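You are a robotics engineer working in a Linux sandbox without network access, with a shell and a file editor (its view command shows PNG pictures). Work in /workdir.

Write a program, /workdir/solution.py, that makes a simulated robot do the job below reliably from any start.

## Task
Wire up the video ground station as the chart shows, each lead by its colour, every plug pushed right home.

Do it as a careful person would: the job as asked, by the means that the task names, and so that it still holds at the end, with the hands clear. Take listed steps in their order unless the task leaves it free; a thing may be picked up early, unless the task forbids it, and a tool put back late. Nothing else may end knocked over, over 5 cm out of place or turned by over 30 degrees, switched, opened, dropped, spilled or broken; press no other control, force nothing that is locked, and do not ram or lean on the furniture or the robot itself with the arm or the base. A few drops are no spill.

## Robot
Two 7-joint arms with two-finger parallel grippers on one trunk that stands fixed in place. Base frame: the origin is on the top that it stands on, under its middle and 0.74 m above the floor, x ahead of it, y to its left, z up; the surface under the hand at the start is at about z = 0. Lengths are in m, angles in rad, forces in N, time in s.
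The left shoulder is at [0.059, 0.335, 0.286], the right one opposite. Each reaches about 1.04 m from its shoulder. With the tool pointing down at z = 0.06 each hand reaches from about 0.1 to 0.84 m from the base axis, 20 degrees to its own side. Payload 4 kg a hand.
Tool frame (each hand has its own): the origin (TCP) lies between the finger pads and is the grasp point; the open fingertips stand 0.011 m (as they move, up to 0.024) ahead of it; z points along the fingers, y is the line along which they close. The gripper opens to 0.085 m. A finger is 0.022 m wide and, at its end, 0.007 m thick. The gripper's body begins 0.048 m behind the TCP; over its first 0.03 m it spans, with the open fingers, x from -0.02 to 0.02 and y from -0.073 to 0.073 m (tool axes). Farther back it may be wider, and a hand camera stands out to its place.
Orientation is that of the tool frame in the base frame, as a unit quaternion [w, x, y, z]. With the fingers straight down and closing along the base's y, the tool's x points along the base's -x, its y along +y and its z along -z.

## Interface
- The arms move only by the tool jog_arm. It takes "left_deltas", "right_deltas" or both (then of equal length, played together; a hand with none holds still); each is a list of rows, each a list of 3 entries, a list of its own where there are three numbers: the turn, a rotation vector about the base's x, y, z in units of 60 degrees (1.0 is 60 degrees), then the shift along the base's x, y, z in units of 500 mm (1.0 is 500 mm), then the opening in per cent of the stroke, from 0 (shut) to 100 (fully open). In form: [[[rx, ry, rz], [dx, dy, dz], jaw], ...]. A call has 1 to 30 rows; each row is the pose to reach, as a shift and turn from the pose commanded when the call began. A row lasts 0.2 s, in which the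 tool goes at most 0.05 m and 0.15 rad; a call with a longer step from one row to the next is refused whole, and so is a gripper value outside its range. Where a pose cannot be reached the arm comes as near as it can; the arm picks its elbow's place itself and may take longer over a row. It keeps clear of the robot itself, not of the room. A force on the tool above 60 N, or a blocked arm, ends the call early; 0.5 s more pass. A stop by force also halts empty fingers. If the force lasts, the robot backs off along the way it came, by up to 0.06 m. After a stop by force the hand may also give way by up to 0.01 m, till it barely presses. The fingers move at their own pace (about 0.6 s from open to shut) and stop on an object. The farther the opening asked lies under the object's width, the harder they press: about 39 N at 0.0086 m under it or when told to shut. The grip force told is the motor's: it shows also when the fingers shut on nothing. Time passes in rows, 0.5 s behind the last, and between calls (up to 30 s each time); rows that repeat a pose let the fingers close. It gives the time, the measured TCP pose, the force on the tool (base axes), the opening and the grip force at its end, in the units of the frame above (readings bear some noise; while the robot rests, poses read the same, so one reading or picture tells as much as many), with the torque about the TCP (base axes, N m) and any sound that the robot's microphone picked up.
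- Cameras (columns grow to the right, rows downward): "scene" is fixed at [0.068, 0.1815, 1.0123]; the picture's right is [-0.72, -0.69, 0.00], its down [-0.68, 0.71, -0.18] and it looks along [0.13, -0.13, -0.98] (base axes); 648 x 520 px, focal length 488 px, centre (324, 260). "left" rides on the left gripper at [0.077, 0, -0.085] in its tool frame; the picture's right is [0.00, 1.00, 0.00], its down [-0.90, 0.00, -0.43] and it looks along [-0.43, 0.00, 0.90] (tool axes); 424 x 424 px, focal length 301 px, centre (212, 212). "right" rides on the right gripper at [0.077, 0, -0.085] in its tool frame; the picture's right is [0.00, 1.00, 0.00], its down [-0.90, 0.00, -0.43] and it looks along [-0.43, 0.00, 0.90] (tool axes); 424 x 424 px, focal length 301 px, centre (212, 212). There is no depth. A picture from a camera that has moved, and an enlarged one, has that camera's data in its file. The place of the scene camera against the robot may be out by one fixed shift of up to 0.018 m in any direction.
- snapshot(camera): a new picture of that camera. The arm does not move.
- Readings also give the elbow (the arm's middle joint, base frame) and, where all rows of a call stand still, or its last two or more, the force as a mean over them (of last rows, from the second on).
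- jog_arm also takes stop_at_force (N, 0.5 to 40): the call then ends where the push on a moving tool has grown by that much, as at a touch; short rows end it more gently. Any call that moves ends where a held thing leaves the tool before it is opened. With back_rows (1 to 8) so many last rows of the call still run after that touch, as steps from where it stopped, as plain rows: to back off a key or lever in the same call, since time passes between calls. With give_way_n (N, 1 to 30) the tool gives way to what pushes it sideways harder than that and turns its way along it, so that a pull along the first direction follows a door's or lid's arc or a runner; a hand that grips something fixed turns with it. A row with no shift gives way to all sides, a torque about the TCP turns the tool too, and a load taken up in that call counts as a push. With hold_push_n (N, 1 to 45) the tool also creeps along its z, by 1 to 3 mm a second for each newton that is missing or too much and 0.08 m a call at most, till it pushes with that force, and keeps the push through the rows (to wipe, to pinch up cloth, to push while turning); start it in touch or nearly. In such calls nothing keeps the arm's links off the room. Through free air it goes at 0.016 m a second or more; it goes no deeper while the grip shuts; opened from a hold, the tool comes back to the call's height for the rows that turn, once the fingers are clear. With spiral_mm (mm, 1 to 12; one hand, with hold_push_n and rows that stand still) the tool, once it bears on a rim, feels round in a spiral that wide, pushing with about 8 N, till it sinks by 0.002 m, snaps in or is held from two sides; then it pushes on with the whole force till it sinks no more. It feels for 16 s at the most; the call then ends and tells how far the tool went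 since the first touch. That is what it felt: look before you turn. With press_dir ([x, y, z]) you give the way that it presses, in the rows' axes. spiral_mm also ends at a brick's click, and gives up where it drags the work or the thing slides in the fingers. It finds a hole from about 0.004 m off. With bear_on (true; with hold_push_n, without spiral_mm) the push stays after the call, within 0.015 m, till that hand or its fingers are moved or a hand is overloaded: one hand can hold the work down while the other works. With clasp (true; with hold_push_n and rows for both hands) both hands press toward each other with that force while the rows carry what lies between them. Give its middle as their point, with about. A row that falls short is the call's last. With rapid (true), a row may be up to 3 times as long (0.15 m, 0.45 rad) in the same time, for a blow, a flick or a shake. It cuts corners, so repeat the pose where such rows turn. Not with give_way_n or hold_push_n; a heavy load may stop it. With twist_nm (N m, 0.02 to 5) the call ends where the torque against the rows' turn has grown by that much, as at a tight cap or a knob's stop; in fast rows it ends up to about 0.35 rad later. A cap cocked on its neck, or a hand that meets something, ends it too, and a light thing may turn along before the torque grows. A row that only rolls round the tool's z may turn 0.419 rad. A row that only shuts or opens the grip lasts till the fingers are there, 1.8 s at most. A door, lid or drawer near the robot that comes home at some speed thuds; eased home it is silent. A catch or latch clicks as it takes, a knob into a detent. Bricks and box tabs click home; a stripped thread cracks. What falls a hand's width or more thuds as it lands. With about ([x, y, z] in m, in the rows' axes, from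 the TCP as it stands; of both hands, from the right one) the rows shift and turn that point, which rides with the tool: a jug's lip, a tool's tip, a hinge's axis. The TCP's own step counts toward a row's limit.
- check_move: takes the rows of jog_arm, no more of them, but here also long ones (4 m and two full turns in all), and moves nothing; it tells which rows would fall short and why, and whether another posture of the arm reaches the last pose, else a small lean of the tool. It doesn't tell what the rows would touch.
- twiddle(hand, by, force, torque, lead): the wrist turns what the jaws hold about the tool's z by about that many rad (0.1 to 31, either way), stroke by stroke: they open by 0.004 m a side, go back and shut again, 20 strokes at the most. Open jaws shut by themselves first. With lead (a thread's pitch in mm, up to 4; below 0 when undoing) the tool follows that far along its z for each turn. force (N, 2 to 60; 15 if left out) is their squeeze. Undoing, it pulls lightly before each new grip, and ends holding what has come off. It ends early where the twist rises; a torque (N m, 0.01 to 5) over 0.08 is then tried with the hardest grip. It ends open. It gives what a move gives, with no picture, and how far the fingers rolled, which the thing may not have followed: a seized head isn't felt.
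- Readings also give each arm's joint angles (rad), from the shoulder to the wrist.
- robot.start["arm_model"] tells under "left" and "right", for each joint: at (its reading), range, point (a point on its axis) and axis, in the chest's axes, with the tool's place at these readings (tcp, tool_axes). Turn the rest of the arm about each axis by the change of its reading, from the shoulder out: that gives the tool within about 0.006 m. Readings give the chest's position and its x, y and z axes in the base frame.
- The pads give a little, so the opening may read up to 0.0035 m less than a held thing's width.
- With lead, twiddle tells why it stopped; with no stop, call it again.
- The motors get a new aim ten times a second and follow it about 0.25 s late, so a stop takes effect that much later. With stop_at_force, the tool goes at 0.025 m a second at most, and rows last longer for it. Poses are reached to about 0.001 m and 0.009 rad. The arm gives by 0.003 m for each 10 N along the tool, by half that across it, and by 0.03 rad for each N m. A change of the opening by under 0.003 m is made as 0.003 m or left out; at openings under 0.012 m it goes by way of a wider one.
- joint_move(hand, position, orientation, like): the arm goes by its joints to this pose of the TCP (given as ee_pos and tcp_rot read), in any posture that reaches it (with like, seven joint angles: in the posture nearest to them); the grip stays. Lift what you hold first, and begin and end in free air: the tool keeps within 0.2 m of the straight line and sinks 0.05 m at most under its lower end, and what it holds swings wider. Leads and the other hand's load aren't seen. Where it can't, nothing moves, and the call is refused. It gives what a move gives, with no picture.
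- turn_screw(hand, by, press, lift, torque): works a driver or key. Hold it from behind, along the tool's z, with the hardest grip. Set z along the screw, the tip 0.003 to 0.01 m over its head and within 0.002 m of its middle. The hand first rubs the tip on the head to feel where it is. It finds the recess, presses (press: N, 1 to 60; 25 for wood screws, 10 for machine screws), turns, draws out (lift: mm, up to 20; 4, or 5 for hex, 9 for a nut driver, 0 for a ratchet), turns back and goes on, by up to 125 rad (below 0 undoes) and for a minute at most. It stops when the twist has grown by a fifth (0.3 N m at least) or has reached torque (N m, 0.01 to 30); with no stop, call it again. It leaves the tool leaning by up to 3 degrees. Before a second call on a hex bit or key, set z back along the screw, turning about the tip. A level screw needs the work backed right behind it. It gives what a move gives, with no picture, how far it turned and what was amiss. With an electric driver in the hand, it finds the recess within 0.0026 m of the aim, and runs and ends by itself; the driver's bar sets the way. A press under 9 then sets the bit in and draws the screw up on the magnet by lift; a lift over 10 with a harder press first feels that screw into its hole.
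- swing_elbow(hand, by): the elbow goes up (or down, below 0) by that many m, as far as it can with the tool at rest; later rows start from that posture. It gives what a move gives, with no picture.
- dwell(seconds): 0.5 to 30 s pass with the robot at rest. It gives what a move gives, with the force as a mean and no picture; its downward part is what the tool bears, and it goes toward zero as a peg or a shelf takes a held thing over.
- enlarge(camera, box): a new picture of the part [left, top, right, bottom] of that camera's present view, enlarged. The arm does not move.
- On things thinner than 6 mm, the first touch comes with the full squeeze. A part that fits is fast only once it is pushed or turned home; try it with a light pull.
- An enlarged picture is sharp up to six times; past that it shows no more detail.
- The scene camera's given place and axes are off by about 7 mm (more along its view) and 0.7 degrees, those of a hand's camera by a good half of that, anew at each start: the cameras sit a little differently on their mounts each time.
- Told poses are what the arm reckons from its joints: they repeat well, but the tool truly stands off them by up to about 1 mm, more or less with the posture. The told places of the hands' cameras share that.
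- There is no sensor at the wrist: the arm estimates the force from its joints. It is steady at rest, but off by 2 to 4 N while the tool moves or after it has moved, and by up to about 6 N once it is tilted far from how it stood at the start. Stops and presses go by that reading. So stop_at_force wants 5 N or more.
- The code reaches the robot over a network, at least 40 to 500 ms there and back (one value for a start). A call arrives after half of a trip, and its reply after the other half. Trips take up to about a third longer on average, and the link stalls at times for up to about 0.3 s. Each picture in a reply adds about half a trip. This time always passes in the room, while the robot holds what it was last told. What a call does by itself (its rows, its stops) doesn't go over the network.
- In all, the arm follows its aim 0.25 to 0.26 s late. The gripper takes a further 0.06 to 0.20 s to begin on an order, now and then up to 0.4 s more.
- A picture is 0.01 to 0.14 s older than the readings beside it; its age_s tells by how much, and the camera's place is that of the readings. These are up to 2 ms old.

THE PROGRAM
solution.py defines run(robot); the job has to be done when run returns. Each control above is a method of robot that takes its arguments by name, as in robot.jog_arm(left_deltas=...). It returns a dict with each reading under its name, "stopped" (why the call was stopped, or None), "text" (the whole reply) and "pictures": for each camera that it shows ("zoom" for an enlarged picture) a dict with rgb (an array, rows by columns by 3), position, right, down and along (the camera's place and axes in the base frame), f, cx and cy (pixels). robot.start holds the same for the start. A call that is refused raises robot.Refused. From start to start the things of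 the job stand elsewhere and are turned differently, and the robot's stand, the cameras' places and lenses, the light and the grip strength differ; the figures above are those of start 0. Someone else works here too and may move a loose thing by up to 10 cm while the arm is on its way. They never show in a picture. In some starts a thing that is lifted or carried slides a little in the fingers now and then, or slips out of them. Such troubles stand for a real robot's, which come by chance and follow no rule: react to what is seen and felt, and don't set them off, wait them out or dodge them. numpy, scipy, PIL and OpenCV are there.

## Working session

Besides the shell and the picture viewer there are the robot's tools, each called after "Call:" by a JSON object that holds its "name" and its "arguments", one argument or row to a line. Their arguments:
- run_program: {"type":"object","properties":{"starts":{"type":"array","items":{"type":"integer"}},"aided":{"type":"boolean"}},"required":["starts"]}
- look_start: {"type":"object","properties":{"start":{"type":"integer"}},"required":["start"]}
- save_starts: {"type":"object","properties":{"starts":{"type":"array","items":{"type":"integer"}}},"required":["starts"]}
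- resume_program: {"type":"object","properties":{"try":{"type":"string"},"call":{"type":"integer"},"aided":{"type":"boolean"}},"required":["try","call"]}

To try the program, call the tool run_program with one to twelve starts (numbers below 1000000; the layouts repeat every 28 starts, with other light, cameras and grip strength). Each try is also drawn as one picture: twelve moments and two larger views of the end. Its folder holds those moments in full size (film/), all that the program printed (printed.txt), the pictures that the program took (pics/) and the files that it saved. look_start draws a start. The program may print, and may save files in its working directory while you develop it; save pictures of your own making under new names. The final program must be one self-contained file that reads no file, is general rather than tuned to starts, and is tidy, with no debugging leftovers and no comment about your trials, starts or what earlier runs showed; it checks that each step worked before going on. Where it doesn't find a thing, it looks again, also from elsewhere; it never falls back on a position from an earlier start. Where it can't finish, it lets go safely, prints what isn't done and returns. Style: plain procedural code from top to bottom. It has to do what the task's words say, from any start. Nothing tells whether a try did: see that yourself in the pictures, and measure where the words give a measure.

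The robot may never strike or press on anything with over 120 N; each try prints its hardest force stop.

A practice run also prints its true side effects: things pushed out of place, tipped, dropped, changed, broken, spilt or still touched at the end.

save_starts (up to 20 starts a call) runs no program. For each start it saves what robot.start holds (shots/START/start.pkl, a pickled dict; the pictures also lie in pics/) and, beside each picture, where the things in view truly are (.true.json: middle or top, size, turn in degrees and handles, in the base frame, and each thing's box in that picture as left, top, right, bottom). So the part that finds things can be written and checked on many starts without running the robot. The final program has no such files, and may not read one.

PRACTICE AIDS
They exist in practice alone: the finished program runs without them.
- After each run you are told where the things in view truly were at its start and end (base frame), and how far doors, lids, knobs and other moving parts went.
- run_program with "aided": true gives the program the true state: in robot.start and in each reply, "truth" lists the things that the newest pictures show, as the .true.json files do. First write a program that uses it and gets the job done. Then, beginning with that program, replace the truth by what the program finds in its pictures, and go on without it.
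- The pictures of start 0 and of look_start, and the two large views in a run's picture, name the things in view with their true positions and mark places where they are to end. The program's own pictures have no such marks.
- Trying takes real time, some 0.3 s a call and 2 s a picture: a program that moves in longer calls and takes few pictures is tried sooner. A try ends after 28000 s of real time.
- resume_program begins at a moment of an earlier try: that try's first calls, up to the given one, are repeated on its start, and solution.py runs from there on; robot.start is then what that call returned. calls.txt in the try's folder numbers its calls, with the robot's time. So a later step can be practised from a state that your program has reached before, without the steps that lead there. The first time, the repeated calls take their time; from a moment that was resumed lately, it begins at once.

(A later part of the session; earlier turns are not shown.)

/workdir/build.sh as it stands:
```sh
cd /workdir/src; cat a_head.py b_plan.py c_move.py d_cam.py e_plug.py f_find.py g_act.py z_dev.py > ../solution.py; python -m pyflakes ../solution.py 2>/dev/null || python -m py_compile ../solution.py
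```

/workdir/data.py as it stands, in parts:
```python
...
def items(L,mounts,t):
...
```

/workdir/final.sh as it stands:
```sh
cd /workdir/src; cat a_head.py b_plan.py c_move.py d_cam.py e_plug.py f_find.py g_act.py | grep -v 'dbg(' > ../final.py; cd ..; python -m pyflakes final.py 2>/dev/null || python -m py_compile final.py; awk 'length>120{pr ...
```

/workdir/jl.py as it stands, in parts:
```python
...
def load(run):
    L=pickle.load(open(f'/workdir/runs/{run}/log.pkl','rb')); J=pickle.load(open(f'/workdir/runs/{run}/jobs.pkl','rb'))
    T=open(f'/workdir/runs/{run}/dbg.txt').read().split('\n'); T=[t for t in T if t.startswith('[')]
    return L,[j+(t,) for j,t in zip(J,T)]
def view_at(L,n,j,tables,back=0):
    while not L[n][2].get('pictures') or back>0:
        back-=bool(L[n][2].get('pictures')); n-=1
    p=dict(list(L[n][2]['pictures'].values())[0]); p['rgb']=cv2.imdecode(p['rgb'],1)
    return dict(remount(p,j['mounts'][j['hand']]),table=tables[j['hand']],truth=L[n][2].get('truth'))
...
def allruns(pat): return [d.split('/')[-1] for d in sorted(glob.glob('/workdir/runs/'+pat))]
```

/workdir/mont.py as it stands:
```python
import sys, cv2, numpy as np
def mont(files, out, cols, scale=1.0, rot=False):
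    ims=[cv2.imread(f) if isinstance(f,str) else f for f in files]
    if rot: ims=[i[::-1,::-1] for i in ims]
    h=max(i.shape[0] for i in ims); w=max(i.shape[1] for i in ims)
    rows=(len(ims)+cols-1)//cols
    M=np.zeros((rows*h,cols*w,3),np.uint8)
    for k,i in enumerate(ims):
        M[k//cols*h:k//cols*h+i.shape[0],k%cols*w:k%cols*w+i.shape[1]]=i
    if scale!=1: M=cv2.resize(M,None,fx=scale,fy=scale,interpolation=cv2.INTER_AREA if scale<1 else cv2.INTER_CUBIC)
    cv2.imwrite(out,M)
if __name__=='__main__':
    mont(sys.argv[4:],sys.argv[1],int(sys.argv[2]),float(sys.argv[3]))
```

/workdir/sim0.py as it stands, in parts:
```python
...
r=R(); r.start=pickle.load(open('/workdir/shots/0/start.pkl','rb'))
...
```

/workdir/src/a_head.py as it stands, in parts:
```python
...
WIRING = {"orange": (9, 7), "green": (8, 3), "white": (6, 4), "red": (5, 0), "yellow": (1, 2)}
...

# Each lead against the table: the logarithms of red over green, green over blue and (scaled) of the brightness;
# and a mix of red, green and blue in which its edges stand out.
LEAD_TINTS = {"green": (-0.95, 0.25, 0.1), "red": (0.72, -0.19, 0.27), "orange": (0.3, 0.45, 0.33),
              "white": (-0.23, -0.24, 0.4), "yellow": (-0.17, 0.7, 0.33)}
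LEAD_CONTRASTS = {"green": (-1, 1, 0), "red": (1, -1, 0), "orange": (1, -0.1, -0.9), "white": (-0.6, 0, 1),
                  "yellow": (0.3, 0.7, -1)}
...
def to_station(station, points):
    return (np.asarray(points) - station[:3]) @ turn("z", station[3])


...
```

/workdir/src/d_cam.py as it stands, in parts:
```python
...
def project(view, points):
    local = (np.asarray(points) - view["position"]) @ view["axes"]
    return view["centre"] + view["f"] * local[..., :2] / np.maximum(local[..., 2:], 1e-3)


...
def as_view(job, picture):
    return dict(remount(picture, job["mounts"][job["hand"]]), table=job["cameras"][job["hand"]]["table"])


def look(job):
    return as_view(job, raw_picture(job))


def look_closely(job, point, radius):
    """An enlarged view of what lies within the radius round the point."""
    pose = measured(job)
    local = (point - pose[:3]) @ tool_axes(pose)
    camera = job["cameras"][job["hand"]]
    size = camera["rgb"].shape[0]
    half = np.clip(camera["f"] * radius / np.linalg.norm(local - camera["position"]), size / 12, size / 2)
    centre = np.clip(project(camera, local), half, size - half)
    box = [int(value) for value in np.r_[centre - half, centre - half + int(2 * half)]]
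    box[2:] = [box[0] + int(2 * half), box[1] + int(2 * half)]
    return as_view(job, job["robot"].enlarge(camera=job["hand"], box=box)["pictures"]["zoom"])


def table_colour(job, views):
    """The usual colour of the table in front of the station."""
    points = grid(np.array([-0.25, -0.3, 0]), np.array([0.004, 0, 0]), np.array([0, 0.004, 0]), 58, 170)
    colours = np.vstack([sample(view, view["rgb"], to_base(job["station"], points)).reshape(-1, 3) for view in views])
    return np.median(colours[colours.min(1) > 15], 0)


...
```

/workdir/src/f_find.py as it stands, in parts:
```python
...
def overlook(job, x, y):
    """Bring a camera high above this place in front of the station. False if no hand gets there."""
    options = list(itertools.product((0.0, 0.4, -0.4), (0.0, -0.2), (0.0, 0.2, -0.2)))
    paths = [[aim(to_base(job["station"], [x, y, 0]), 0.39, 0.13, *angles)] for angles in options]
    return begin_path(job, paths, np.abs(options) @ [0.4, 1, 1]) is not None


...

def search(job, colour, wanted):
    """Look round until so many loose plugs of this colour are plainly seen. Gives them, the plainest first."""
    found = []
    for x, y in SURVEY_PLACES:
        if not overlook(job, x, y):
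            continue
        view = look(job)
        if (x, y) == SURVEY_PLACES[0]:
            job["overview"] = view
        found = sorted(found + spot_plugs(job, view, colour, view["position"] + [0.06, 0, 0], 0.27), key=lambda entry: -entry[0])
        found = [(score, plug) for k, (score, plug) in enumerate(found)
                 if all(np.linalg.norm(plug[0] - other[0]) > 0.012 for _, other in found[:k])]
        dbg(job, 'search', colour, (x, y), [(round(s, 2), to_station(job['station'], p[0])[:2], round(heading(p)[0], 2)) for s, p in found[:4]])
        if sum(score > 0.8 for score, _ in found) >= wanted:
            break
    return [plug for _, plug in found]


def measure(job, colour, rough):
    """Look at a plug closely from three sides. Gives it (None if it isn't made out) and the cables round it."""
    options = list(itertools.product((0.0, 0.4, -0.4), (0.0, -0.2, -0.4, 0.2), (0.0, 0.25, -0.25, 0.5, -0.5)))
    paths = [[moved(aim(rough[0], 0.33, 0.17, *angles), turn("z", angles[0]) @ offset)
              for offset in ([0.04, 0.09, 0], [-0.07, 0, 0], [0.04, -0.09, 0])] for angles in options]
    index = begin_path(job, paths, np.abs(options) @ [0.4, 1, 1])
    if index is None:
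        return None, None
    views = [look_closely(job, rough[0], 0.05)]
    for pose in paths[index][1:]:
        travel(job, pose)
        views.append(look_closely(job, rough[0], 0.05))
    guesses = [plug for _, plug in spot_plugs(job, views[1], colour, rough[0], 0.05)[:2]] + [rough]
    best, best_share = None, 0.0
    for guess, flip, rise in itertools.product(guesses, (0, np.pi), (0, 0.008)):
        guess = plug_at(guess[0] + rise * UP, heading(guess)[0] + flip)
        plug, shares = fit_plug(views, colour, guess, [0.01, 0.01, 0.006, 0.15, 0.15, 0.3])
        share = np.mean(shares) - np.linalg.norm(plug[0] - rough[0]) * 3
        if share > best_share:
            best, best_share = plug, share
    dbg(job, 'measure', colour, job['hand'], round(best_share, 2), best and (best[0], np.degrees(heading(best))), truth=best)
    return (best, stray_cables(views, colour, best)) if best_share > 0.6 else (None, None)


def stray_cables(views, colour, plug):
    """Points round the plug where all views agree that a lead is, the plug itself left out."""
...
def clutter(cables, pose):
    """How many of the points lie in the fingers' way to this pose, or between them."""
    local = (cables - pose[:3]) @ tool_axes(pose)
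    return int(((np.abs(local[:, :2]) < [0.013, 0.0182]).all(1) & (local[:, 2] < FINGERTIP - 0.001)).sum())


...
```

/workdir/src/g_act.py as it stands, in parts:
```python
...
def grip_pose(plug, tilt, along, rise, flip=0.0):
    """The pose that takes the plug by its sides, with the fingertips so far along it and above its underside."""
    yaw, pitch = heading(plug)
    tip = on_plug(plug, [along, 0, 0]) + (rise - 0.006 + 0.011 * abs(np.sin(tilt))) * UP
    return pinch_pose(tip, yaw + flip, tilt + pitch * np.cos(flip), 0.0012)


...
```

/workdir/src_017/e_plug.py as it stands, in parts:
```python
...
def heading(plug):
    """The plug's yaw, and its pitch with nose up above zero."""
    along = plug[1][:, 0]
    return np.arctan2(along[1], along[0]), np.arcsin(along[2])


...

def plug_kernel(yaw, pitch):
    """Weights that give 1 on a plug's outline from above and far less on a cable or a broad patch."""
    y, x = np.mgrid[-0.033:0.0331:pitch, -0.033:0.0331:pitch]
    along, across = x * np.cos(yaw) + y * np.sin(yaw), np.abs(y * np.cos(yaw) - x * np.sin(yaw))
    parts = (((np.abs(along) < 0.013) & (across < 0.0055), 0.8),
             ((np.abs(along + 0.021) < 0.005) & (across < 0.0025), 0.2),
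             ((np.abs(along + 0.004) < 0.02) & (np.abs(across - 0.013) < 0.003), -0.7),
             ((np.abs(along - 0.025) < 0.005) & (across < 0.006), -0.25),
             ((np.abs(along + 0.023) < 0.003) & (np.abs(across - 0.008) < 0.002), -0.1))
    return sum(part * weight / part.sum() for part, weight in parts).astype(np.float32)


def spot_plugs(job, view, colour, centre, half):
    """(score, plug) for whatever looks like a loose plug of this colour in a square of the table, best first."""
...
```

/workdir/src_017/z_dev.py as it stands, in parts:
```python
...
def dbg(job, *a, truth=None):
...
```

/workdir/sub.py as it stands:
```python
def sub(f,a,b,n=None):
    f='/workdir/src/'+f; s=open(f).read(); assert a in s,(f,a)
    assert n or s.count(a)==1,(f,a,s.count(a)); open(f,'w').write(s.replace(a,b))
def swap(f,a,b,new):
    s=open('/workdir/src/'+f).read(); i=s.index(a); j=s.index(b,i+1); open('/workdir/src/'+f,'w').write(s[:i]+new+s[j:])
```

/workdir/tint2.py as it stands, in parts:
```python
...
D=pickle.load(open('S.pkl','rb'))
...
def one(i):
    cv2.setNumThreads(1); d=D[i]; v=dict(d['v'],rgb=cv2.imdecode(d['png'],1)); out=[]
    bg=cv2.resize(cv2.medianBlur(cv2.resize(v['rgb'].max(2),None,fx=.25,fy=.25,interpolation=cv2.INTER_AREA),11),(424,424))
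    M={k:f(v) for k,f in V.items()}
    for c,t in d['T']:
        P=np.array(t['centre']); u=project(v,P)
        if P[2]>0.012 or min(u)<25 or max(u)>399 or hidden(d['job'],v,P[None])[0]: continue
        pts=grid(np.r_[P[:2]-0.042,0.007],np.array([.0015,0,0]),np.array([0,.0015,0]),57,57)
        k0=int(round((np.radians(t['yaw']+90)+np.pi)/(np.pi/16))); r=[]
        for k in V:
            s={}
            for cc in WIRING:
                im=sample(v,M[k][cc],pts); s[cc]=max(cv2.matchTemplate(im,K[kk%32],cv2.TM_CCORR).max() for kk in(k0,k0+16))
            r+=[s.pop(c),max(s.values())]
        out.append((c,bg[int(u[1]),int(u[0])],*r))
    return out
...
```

View /workdir/v/a.png

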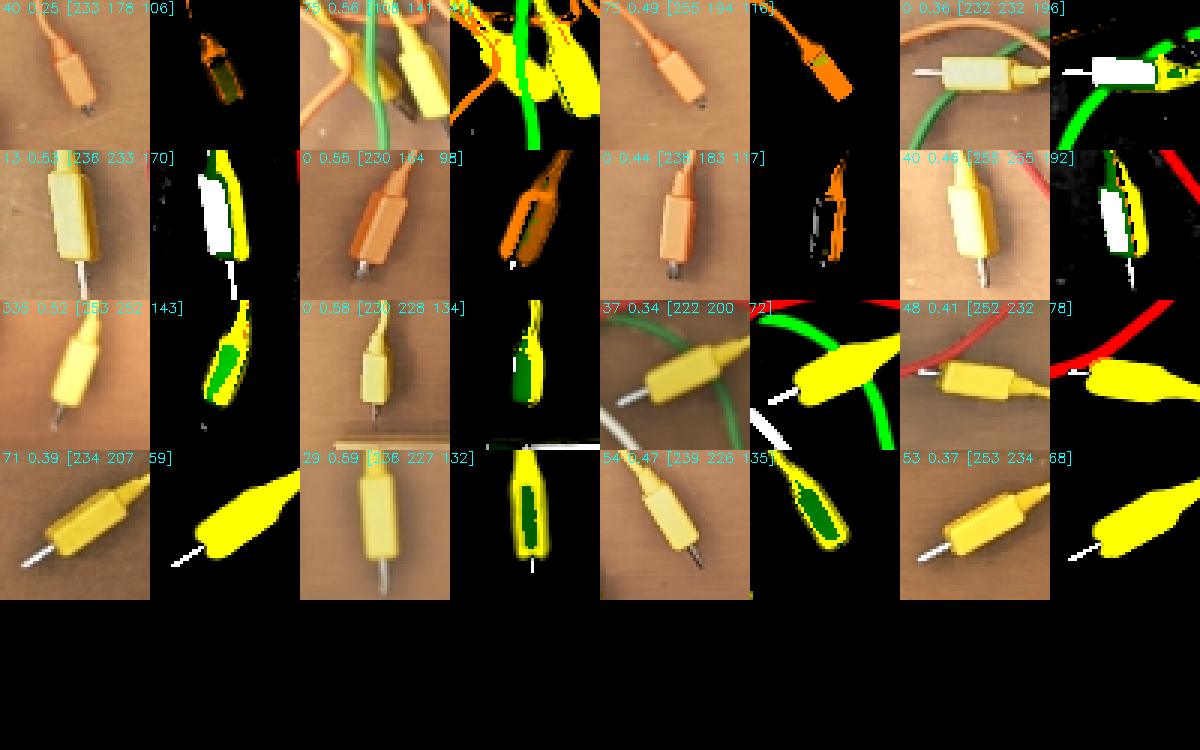

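```bash
cd /workdir && cat > var.py <<'E'
def make2(T,cap=0.18,full=0.5,cos=0.8):
  T=np.array(T,np.float32)
  def lead_maps(view):
    rgb = view["rgb"].astype(np.float32)
    logs = np.log(cv2.GaussianBlur(rgb, (0, 0), 0.6) + 4) - np.log(view["table"] + 4).astype(np.float32)
    light = view["rgb"].max(2)
    small = cv2.resize(light, None, fx=0.25, fy=0.25, interpolation=cv2.INTER_AREA)
    around = cv2.resize(cv2.medianBlur(small, 2 * int(view["f"] / 60) + 1), light.shape[::-1]).astype(np.float32)+4
    rise=np.maximum(np.log((light+np.float32(4))/around), 0)*full/np.clip(np.log(259/around),cap,full)
    tint = np.dstack([logs[..., 0] - logs[..., 1], logs[..., 1] - logs[..., 2], 0.7 * rise])
    tints=T.reshape(-1,3)
    lengths = np.linalg.norm(tints, axis=-1)
    share = tint@tints.T / lengths
    best = (share == share.max(2, keepdims=True)) & (share > cos * np.linalg.norm(tint, axis=2, keepdims=True))
    maps = np.clip((share / lengths - 0.2) / 0.4, 0, 1) * best * (light[...,None] > 45)
    return {colour: np.maximum(maps[..., 2*k],maps[..., 2*k+1]) for k, colour in enumerate(LEAD_TINTS)}
  return lead_maps
B=[[(-0.95,.25,.1),(-.85,.07,.15)],[(.72,-.19,.27),(.25,-.3,.3)],[(.3,.45,.33),(-.02,.15,.33)],[(-.23,-.24,.4),(-.3,-.34,.35)],[(-.17,.7,.33),(-.32,.14,.33)]]
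V={'old':old,'B':make2(B),'C':make2(B,0.5)}
E
sed -i "s/k0=int(round((np.radians(t\['yaw'\]+90)+np.pi)\/(np.pi\/16))); r=\[\]/k0=int(round((np.radians(t['yaw']+90)+np.pi)\/(np.pi\/16))); r=[]/" tint2.py; time OMP_NUM_THREADS=1 python tint2.py 1
cat > tint4.py <<'E'
from tint2 import *
def fp(i):
    cv2.setNumThreads(1); d=D[i]; v=dict(d['v'],rgb=cv2.imdecode(d['png'],1)); out=[]
    for k,f in V.items():
        M=f(v); spot_plugs.__globals__['lead_maps']=lambda v,*a,**k:M
        for c in WIRING:
            if sum(s==c for s in d['job']['seated'].values())==2: continue
            T=[np.array(t['centre']) for cc,t in d['T'] if cc==c]
            S=[(s,p) for s,p in spot_plugs(d['job'],v,c,v['position']+[.06,0,0],.27) if all(np.linalg.norm((p[0]-t)[:2])>0.045 for t in T) and 20<project(v,p[0]).min() and project(v,p[0]).max()<404]
            out.append((k,c,S[0][0] if S else 0,i,project(v,S[0][1][0]) if S else None))
    return out
if __name__=='__main__':
    with Pool(2) as p: R=sum(p.map(fp,range(0,len(D),int(sys.argv[1]))),[])
    pickle.dump(R,open('fp.pkl','wb'))
    for c in WIRING: print(c,*[(k,[int((np.array([r[2] for r in R if r[:2]==(k,c)])>t).sum()) for t in(-1,.42,.6,.8)]) for k in V])
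E
time OMP_NUM_THREADS=1 python tint4.py 5
```

```text
['old', 'B', 'C']
orange   0  168  98 100 x 1 |  98 100 x 1 |  98 100 x 1
orange 150  120  72  88 x 0 |  96  98 x 0 |  92  97 x 0
orange 180   56   2  36 x 0 |  66  77 x 0 |  27  55 x 0
orange 205   17   0   0 x 0 |  18  29 x12 |   0   0 x 0
 green   0  393  99 100 x 0 |  99 100 x 0 |  99 100 x 0
 green 150  166  99 100 x 1 |  99 100 x 1 |  99 100 x 1
 green 180   19 100 100 x 0 | 100 100 x 0 | 100 100 x 0
 green 205   16 100 100 x 0 | 100 100 x 0 | 100 100 x 0
 white   0  237  98 100 x 0 |  98 100 x 0 |  98 100 x 0
 white 150   85  95  98 x 1 |  95  98 x 1 |  94  98 x 1
 white 180   34  88  94 x 0 |  85  94 x 0 |  85  94 x 0
 white 205   16  25  44 x 0 |  88 100 x 0 |  81 100 x 0
   red   0  333  83  97 x 4 |  83  98 x 4 |  83  98 x 4
   red 150  266  91  98 x 0 |  91  98 x 1 |  91  98 x 1
   red 180   79  91 100 x 0 |  96 100 x 0 |  96 100 x 0
   red 205   38  37  87 x 0 |  92  97 x 0 |  87  95 x 0
yellow   0  337  93  99 x 2 |  94  99 x 2 |  94  99 x 2
yellow 150  317  64  91 x 4 |  76  98 x 3 |  75  98 x 3
yellow 180  160  21  51 x10 |  69  95 x10 |  60  87 x 9
yellow 205   38   0  32 x 3 |  34  71 x26 |   0  42 x 5
orange ('old', [62, 14, 1, 0]) ('B', [62, 25, 2, 0]) ('C', [62, 16, 1, 0])
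green ('old', [78, 66, 2, 0]) ('B', [78, 65, 2, 0]) ('C', [78, 65, 2, 0])
white ('old', [109, 52, 1, 0]) ('B', [109, 56, 2, 0]) ('C', [109, 55, 2, 0])
red ('old', [139, 95, 8, 0]) ('B', [139, 97, 8, 0]) ('C', [139, 97, 8, 0])
yellow ('old', [257, 106, 59, 1]) ('B', [257, 122, 61, 1]) ('C', [257, 108, 60, 1])
real	1m32.486s
user	2m50.353s
sys	0m11.950s

real	4m13.490s
user	7m48.955s
sys	0m1.242s
```

```bash
cd /workdir && cat > tint5.py <<'E'
from tint2 import *
def one(run):
    cv2.setNumThreads(1); L,J=load(run); out=[]
    for j in J:
        if j[1]!='measure' or j[4] is None or float(j[-1].split()[4])<0.6: continue
        views=[view_at(L,j[0],j[2],j[3],b) for b in(2,1,0)]; r=[]
        for k in('old','B'):
            stray_cables.__globals__['lead_maps']=V[k]
            C=stray_cables(views,j[-1].split()[2],j[4]); r.append(min(clutter(C,grip_pose(j[4],.2,a,.0012)) for a in(-.004,)))
        out.append((run,j[0],j[-1].split()[2],*r))
    return out
if __name__=='__main__':
    with Pool(2) as p: R=sum(p.map(one,allruns('01[78]_*')),[])
    print(len(R),[r for r in R if abs(r[3]-r[4])>4])
    F=[r for r in pickle.load(open('fp.pkl','rb')) if r[0]=='B' and r[2]>.6]; np.random.default_rng(0).shuffle(F); T=[]
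    for k,c,s,i,u in F[:16]:
        im=cv2.copyMakeBorder(cv2.imdecode(D[i]['png'],1)[...,::-1],40,40,40,40,0); x,y=u.astype(int); im=cv2.resize(im[y:y+80,x:x+80],(160,160)); cv2.putText(im,'%s %.2f'%(c,s),(2,12),0,.45,(255,255,0),1); T.append(im)
    cv2.imwrite('v/a.png',np.vstack([np.hstack(T[:8]),np.hstack(T[8:])]))
E
time OMP_NUM_THREADS=1 python tint5.py
```

```text
358 [('017_start66', 167, 'white', 264, 271), ('017_start75', 359, 'yellow', 797, 843), ('017_start75', 402, 'yellow', 767, 811), ('017_start75', 548, 'white', 169, 176), ('017_start75', 775, 'white', 98, 106), ('017_start75', 916, 'white', 162, 171), ('017_start75', 1257, 'white', 93, 99), ('018_start335', 685, 'yellow', 132, 9)]
real	0m59.041s
user	1m36.273s
sys	0m9.214s
```

View /workdir/v/a.png

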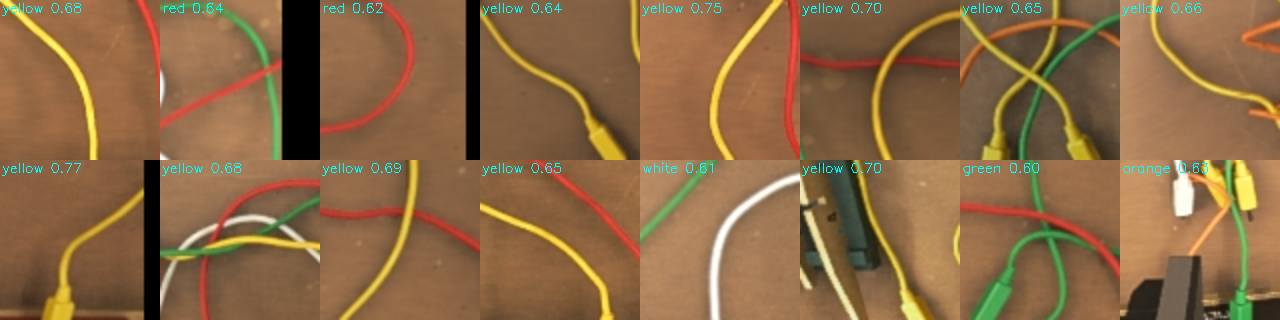

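```bash
cd /workdir && python - <<'E'
from sub import *
swap('a_head.py','# Each lead against the table','LEAD_CONTRASTS =','''# Each lead against the table, in its full colour and paled by glare: the logarithms of red over green,
# of green over blue and (scaled) of the brightness.
LEAD_TINTS = {"green": ((-0.95, 0.25, 0.1), (-0.85, 0.07, 0.15)), "red": ((0.72, -0.19, 0.27), (0.25, -0.3, 0.3)),
              "orange": ((0.3, 0.45, 0.33), (-0.02, 0.15, 0.33)), "white": ((-0.23, -0.24, 0.4), (-0.3, -0.34, 0.35)),
              "yellow": ((-0.17, 0.7, 0.33), (-0.32, 0.14, 0.33))}
# For each lead, a mix of red, green and blue in which its edges stand out.
''')
swap('e_plug.py','    logs = np.log(cv2.Gauss','def plug_kernel','''    logs = np.log((cv2.GaussianBlur(view["rgb"].astype(np.float32), (0, 0), 0.6) + 4) / (view["table"] + 4))
    light = view["rgb"].max(2)
    small = cv2.resize(light, None, fx=0.25, fy=0.25, interpolation=cv2.INTER_AREA)
    around = cv2.resize(cv2.medianBlur(small, 2 * int(view["f"] / 60) + 1), light.shape[::-1]) + 4.0
    headroom = np.clip(np.log(259 / around), 0.18, 0.5)
    tint = np.dstack([-np.diff(logs), 0.35 * np.maximum(np.log((light + 4.0) / around), 0) / headroom])
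    tints = np.reshape(list(LEAD_TINTS.values()), (-1, 3))
    lengths = np.linalg.norm(tints, axis=1)
    share = tint @ tints.T / lengths
    best = (share == share.max(2, keepdims=True)) & (share > 0.8 * np.linalg.norm(tint, axis=2, keepdims=True))
    maps = (np.clip((share / lengths - 0.2) / 0.4, 0, 1) * best * (light[..., None] > 45)).astype(np.float32)
    return {colour: np.maximum(maps[..., 2 * k], maps[..., 2 * k + 1]) for k, colour in enumerate(LEAD_TINTS)}


''')
E
bash build.sh; cat > chk.py <<'E'
from tint2 import *
for i in (5,300,1280):
    d=D[i]; v=dict(d['v'],rgb=cv2.imdecode(d['png'],1)); t=time.time(); a=sim0.lead_maps(v); t=time.time()-t; b=V['B'](v); print(round(t,3),[float((np.abs(a[c]-b[c])>.01).sum()) for c in a])
L,J=load('018_start335')
for j in J:
    if j[1]=='search' and ('yellow' in j[-1] or 'red' in j[-1]) and ('-0.24)' in j[-1] or '-0.15)' in j[-1]):
        v=view_at(L,j[0],j[2],j[3]); print(j[0],j[-1].split()[2],[round(float(s),2) for s,p in spot_plugs(j[2],v,j[-1].split()[2],v['position']+[.06,0,0],.27)[:3]],end='; ')
E
python chk.py
```

```text
0.088 [0.0, 0.0, 0.0, 0.0, 0.0]
0.07 [0.0, 0.0, 0.0, 0.0, 0.0]
0.049 [0.0, 0.0, 0.0, 0.0, 0.0]
32 yellow [0.95, 0.95, 0.54]; 41 yellow [0.99, 0.98, 0.62]; 73 yellow [0.42]; 82 yellow [0.98, 0.6, 0.58]; 114 red [0.98, 0.92, 0.57]; 123 red [0.97, 0.87, 0.59]; 152 red [0.96, 0.56]; 161 red [0.96, 0.86, 0.57]; 191 red [0.95, 0.46]; 200 red [0.96, 0.6, 0.5]; 440 red []; 449 red [0.98, 0.98, 0.55]; 512 yellow []; 521 yellow [0.88, 0.68, 0.64]; 546 yellow []; 555 yellow [0.87, 0.69, 0.65]; 596 yellow []; 605 yellow [0.7, 0.45]; 611 yellow []; 617 yellow [0.57]; 636 yellow []; 645 yellow [0.6]; 669 yellow [0.47, 0.43]; 676 yellow [0.78, 0.55, 0.49]; 697 yellow []; 706 yellow [0.73, 0.54, 0.46]; 
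```

```bash
cd /workdir && cat > chk2.py <<'E'
from jl import *
L,J=load('018_start335'); T=[]
for n in (440,512,596):
    j=[j for j in J if j[0]==n][0]; v=view_at(L,n,j[2],j[3]); M=lead_maps(v)
    col=sum(M[k][...,None]*np.array(q) for k,q in dict(green=(0,255,0),red=(0,0,255),orange=(0,128,255),white=(255,255,255),yellow=(0,255,255)).items())
    T.append(np.vstack([v['rgb'][:210,:,::-1][::-1,::-1],col.astype(np.uint8)[:210][::-1,::-1]]))
    if n==512: print(v['table'],v['rgb'][423-313,423-233],v['rgb'][423-335,423-238],v['rgb'][423-300,423-280])
    if n==440: print(v['rgb'][423-385,423-213],v['rgb'][423-315,423-240],v['rgb'][423-385,423-195])
cv2.imwrite('v/a.png',np.hstack(T))
E
python chk2.py
```

```text
[255 190 169] [255 255 191] [255 193 131]
[190. 124.  79.] [254 254 182] [255 255 214] [234 172 110]
```

View /workdir/v/a.png

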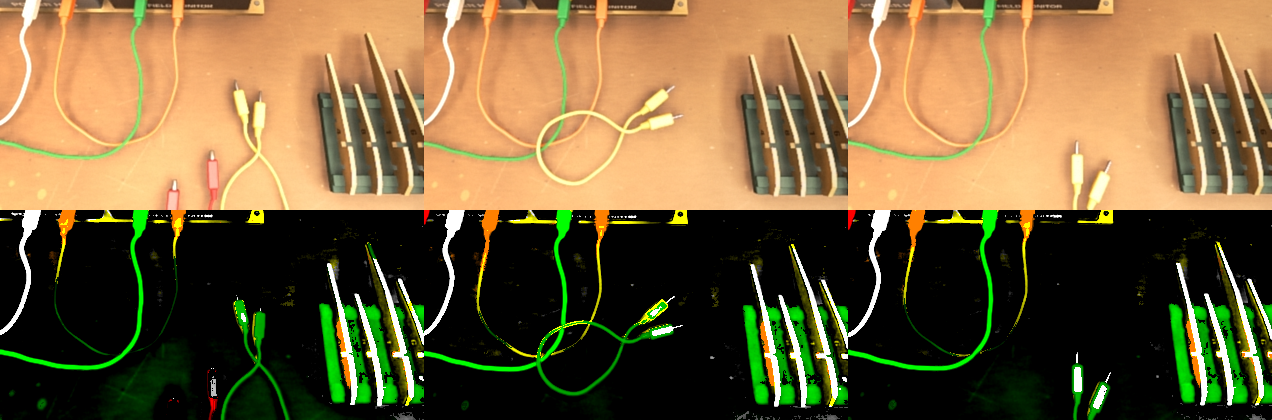

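```bash
cd /workdir && python - <<'E'
from jl import *
for run in ('018_start335','019_start335'):
  L,J=load(run); o=[]
  for n,(name,kw,r) in enumerate(L):
    if name=='enlarge' and (run[2]=='9' and 40<n<72 and kw['box'][2]-kw['box'][0]<300 or run[2]=='8' and (n<135 or 520<n<630)):
        im=cv2.imdecode(r['pictures']['zoom']['rgb'],1); o.append('%d:%d:%d/%d'%(n,kw['box'][2]-kw['box'][0],np.median(im[...,0]),im.mean()))
  print(*o)
D=pickle.load(open('S.pkl','rb')); X={}
for d in D:
    im=cv2.imdecode(d['png'],1); X.setdefault(d['run'].split('start')[1],[]).append(np.percentile(im[:210,:,0],80))
print({k:int(max(v)) for k,v in X.items()})
E
```

```text
45:84:147/108 47:87:124/92 49:95:117/88 53:115:105/73 88:91:129/92 90:83:143/100 92:91:119/84 95:118:109/75 127:89:173/125 129:87:125/87 131:89:160/114 134:118:109/74 523:89:122/94 525:86:110/81 527:89:144/110 529:91:130/93 531:83:139/99 533:91:120/88 557:84:154/114 559:87:142/104 561:95:146/113 563:91:131/99 565:83:127/91 567:91:111/81 569:89:132/102 571:86:113/83 573:89:141/105 578:120:115/83 619:86:172/122 621:84:165/118 623:97:134/98
45:250:225/149 46:250:208/134 55:250:178/117 56:250:181/129 62:250:185/132 63:250:160/118 69:250:192/135 70:250:180/130
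{'0': 254, '10': 163, '13': 237, '17': 239, '24': 197, '26': 150, '4': 212, '7': 218, '29': 204, '30': 201, '32': 194, '34': 213, '37': 179, '40': 255, '41': 158, '42': 198, '48': 200, '50': 211, '53': 251, '54': 228, '59': 205, '61': 210, '64': 215, '66': 233, '71': 215, '72': 208, '73': 222, '74': 237, '75': 255, '77': 216, '79': 190, '95': 187, '310': 193, '335': 248}
```

```bash
cd /workdir && python - <<'E'
from sub import *
sub('d_cam.py','''def look_closely(job, point, radius):''','''def enlarged(job, corner, side):
    """A view of a square part of the picture, given in pixels."""
    left, top, side = int(corner[0]), int(corner[1]), int(side)
    reply = job["robot"].enlarge(camera=job["hand"], box=[left, top, left + side, top + side])
    return as_view(job, reply["pictures"]["zoom"])


def look_closely(job, point, radius):''')
swap('d_cam.py','    centre = np.clip(project(camera, local)','def table_colour','''    return enlarged(job, np.clip(project(camera, local), half, size - half) - half, 2 * half)


''')
swap('f_find.py','def search(','def measure','''def glances(job, place):
    """A view from above the place. If the table is washed out in it, enlarged parts follow, each exposed anew."""
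    if overlook(job, *place):
        view = look(job)
        if place == SURVEY_PLACES[0]:
            job["overview"] = view
        yield view
        size = len(view["rgb"])
        if np.percentile(view["rgb"][:size // 2].max(2), 80) > 215:
            for corner in itertools.product((0.0, 0.3, 0.6), (0.0, 0.25)):
                yield enlarged(job, size * np.array(corner), 0.4 * size)


def search(job, colour, wanted):
    """Look round until so many loose plugs of this colour are plainly seen. Gives them, the plainest first."""
    found = []
    for view in (view for place in SURVEY_PLACES for view in glances(job, place)):
        found += spot_plugs(job, view, colour, view["position"] + [0.06, 0, 0], 0.27)
        found.sort(key=lambda entry: -entry[0])
        found = [(score, plug) for k, (score, plug) in enumerate(found)
                 if all(np.linalg.norm(plug[0] - other[0]) > 0.012 for _, other in found[:k])]
        dbg(job, 'search', colour, round(view['f']), [(round(s, 2), to_station(job['station'], p[0])[:2], round(heading(p)[0], 2)) for s, p in found[:4]])
        if sum(score > 0.8 for score, _ in found) >= wanted:
            break
    return [plug for _, plug in found]


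''')
E
bash build.sh; bash final.sh | tail -1; bash sh.sh 018_start327 | grep -E 'yellow|shift' | cut -c1-130 | tail -22
```

```text
1350 final.py
[318] search yellow (-0.12, 0.03) [0.79@-0.102, -0.212, 0.79@-0.121, -0.199, 0.68@-0.073, -0.131, 0.
[320] search yellow (-0.09, 0.3) [0.79@-0.102, -0.212, 0.79@-0.121, -0.199, 0.68@-0.073, -0.131, 0.6
[323] search yellow (-0.11, -0.24) [0.79@-0.102, -0.212, 0.79@-0.121, -0.199, 0.77@-0.115, -0.185, 0
[328] search yellow (-0.01, 0.36) [0.79@-0.102, -0.213, 0.79@-0.122, -0.2 , 0.77@-0.115, -0.186, 0.7
[330] search yellow (-0.22, 0.2) [0.79@-0.102, -0.213, 0.79@-0.122, -0.2 , 0.77@-0.115, -0.186, 0.74
[332] search yellow (-0.22, -0.15) [0.8@-0.062, -0.091, 0.79@-0.102, -0.213, 0.79@-0.122, -0.2 , 0.7
[338] measure yellow left 0.55 (([ 0.328, -0.091, 0.015]), ([90.614, -8.17 ]))
[344] measure yellow left 0.92 (([ 0.288, -0.207, 0.01 ]), ([-76.034, -14.54 ]))
[350] measure yellow left 0.87 (([ 0.287, -0.207, 0.01 ]), ([-76.196, -14.268]))
[356] measure yellow left 0.5 (([ 0.254, -0.13 , 0.006]), ([123.773, -5.375]))
[359] shift yellow 4 176 ('left', (0.0, 0.01, 0.001, 3.141), ([-0.138, -0.251]))
[374] search yellow (-0.12, 0.03) [0.8@-0.131, -0.217, 0.47@-0.11 , -0.224, 0.47@-0.16 , -0.215, 0.4
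[376] search yellow (-0.09, 0.3) [0.8@-0.131, -0.217, 0.47@-0.11 , -0.224, 0.47@-0.16 , -0.215, 0.43
[379] search yellow (-0.11, -0.24) [0.8@-0.131, -0.217, 0.47@-0.173, -0.251, 0.47@-0.11 , -0.224, 0.
[382] search yellow (-0.01, 0.36) [0.8@-0.131, -0.217, 0.47@-0.173, -0.251, 0.47@-0.11 , -0.224, 0.4
[384] search yellow (-0.22, 0.2) [0.8@-0.131, -0.217, 0.47@-0.173, -0.251, 0.47@-0.11 , -0.224, 0.47
[386] search yellow (-0.22, -0.15) [1.0@-0.128, -0.222, 1.0@-0.147, -0.251, 0.69@-0.156, -0.218, 0.6
[392] measure yellow left 0.98 (([ 0.243, -0.251, 0.006]), ([-0.655, -0.015]))
[395] plug_in yellow 1 600 ('left', (0.08, -0.004, 0.001), -0.011, 0.25) [-0.116 0.172 0. ] (([0.384, 0.571, 0.208, 0.304]), 0.178
[416] search yellow (-0.12, 0.03) [0.99@-0.12 , 0.187, 0.8@-0.102, 0.247, 0.8@-0.152, 0.271, 0.75@-0
[422] measure yellow left 0.99 (([0.27 , 0.186, 0.006]), ([-60.985, 0.361]))
[425] plug_in yellow 2 40 ('right', (0.2, -0.004, 0.001), -1.064, 0.0) None False
```

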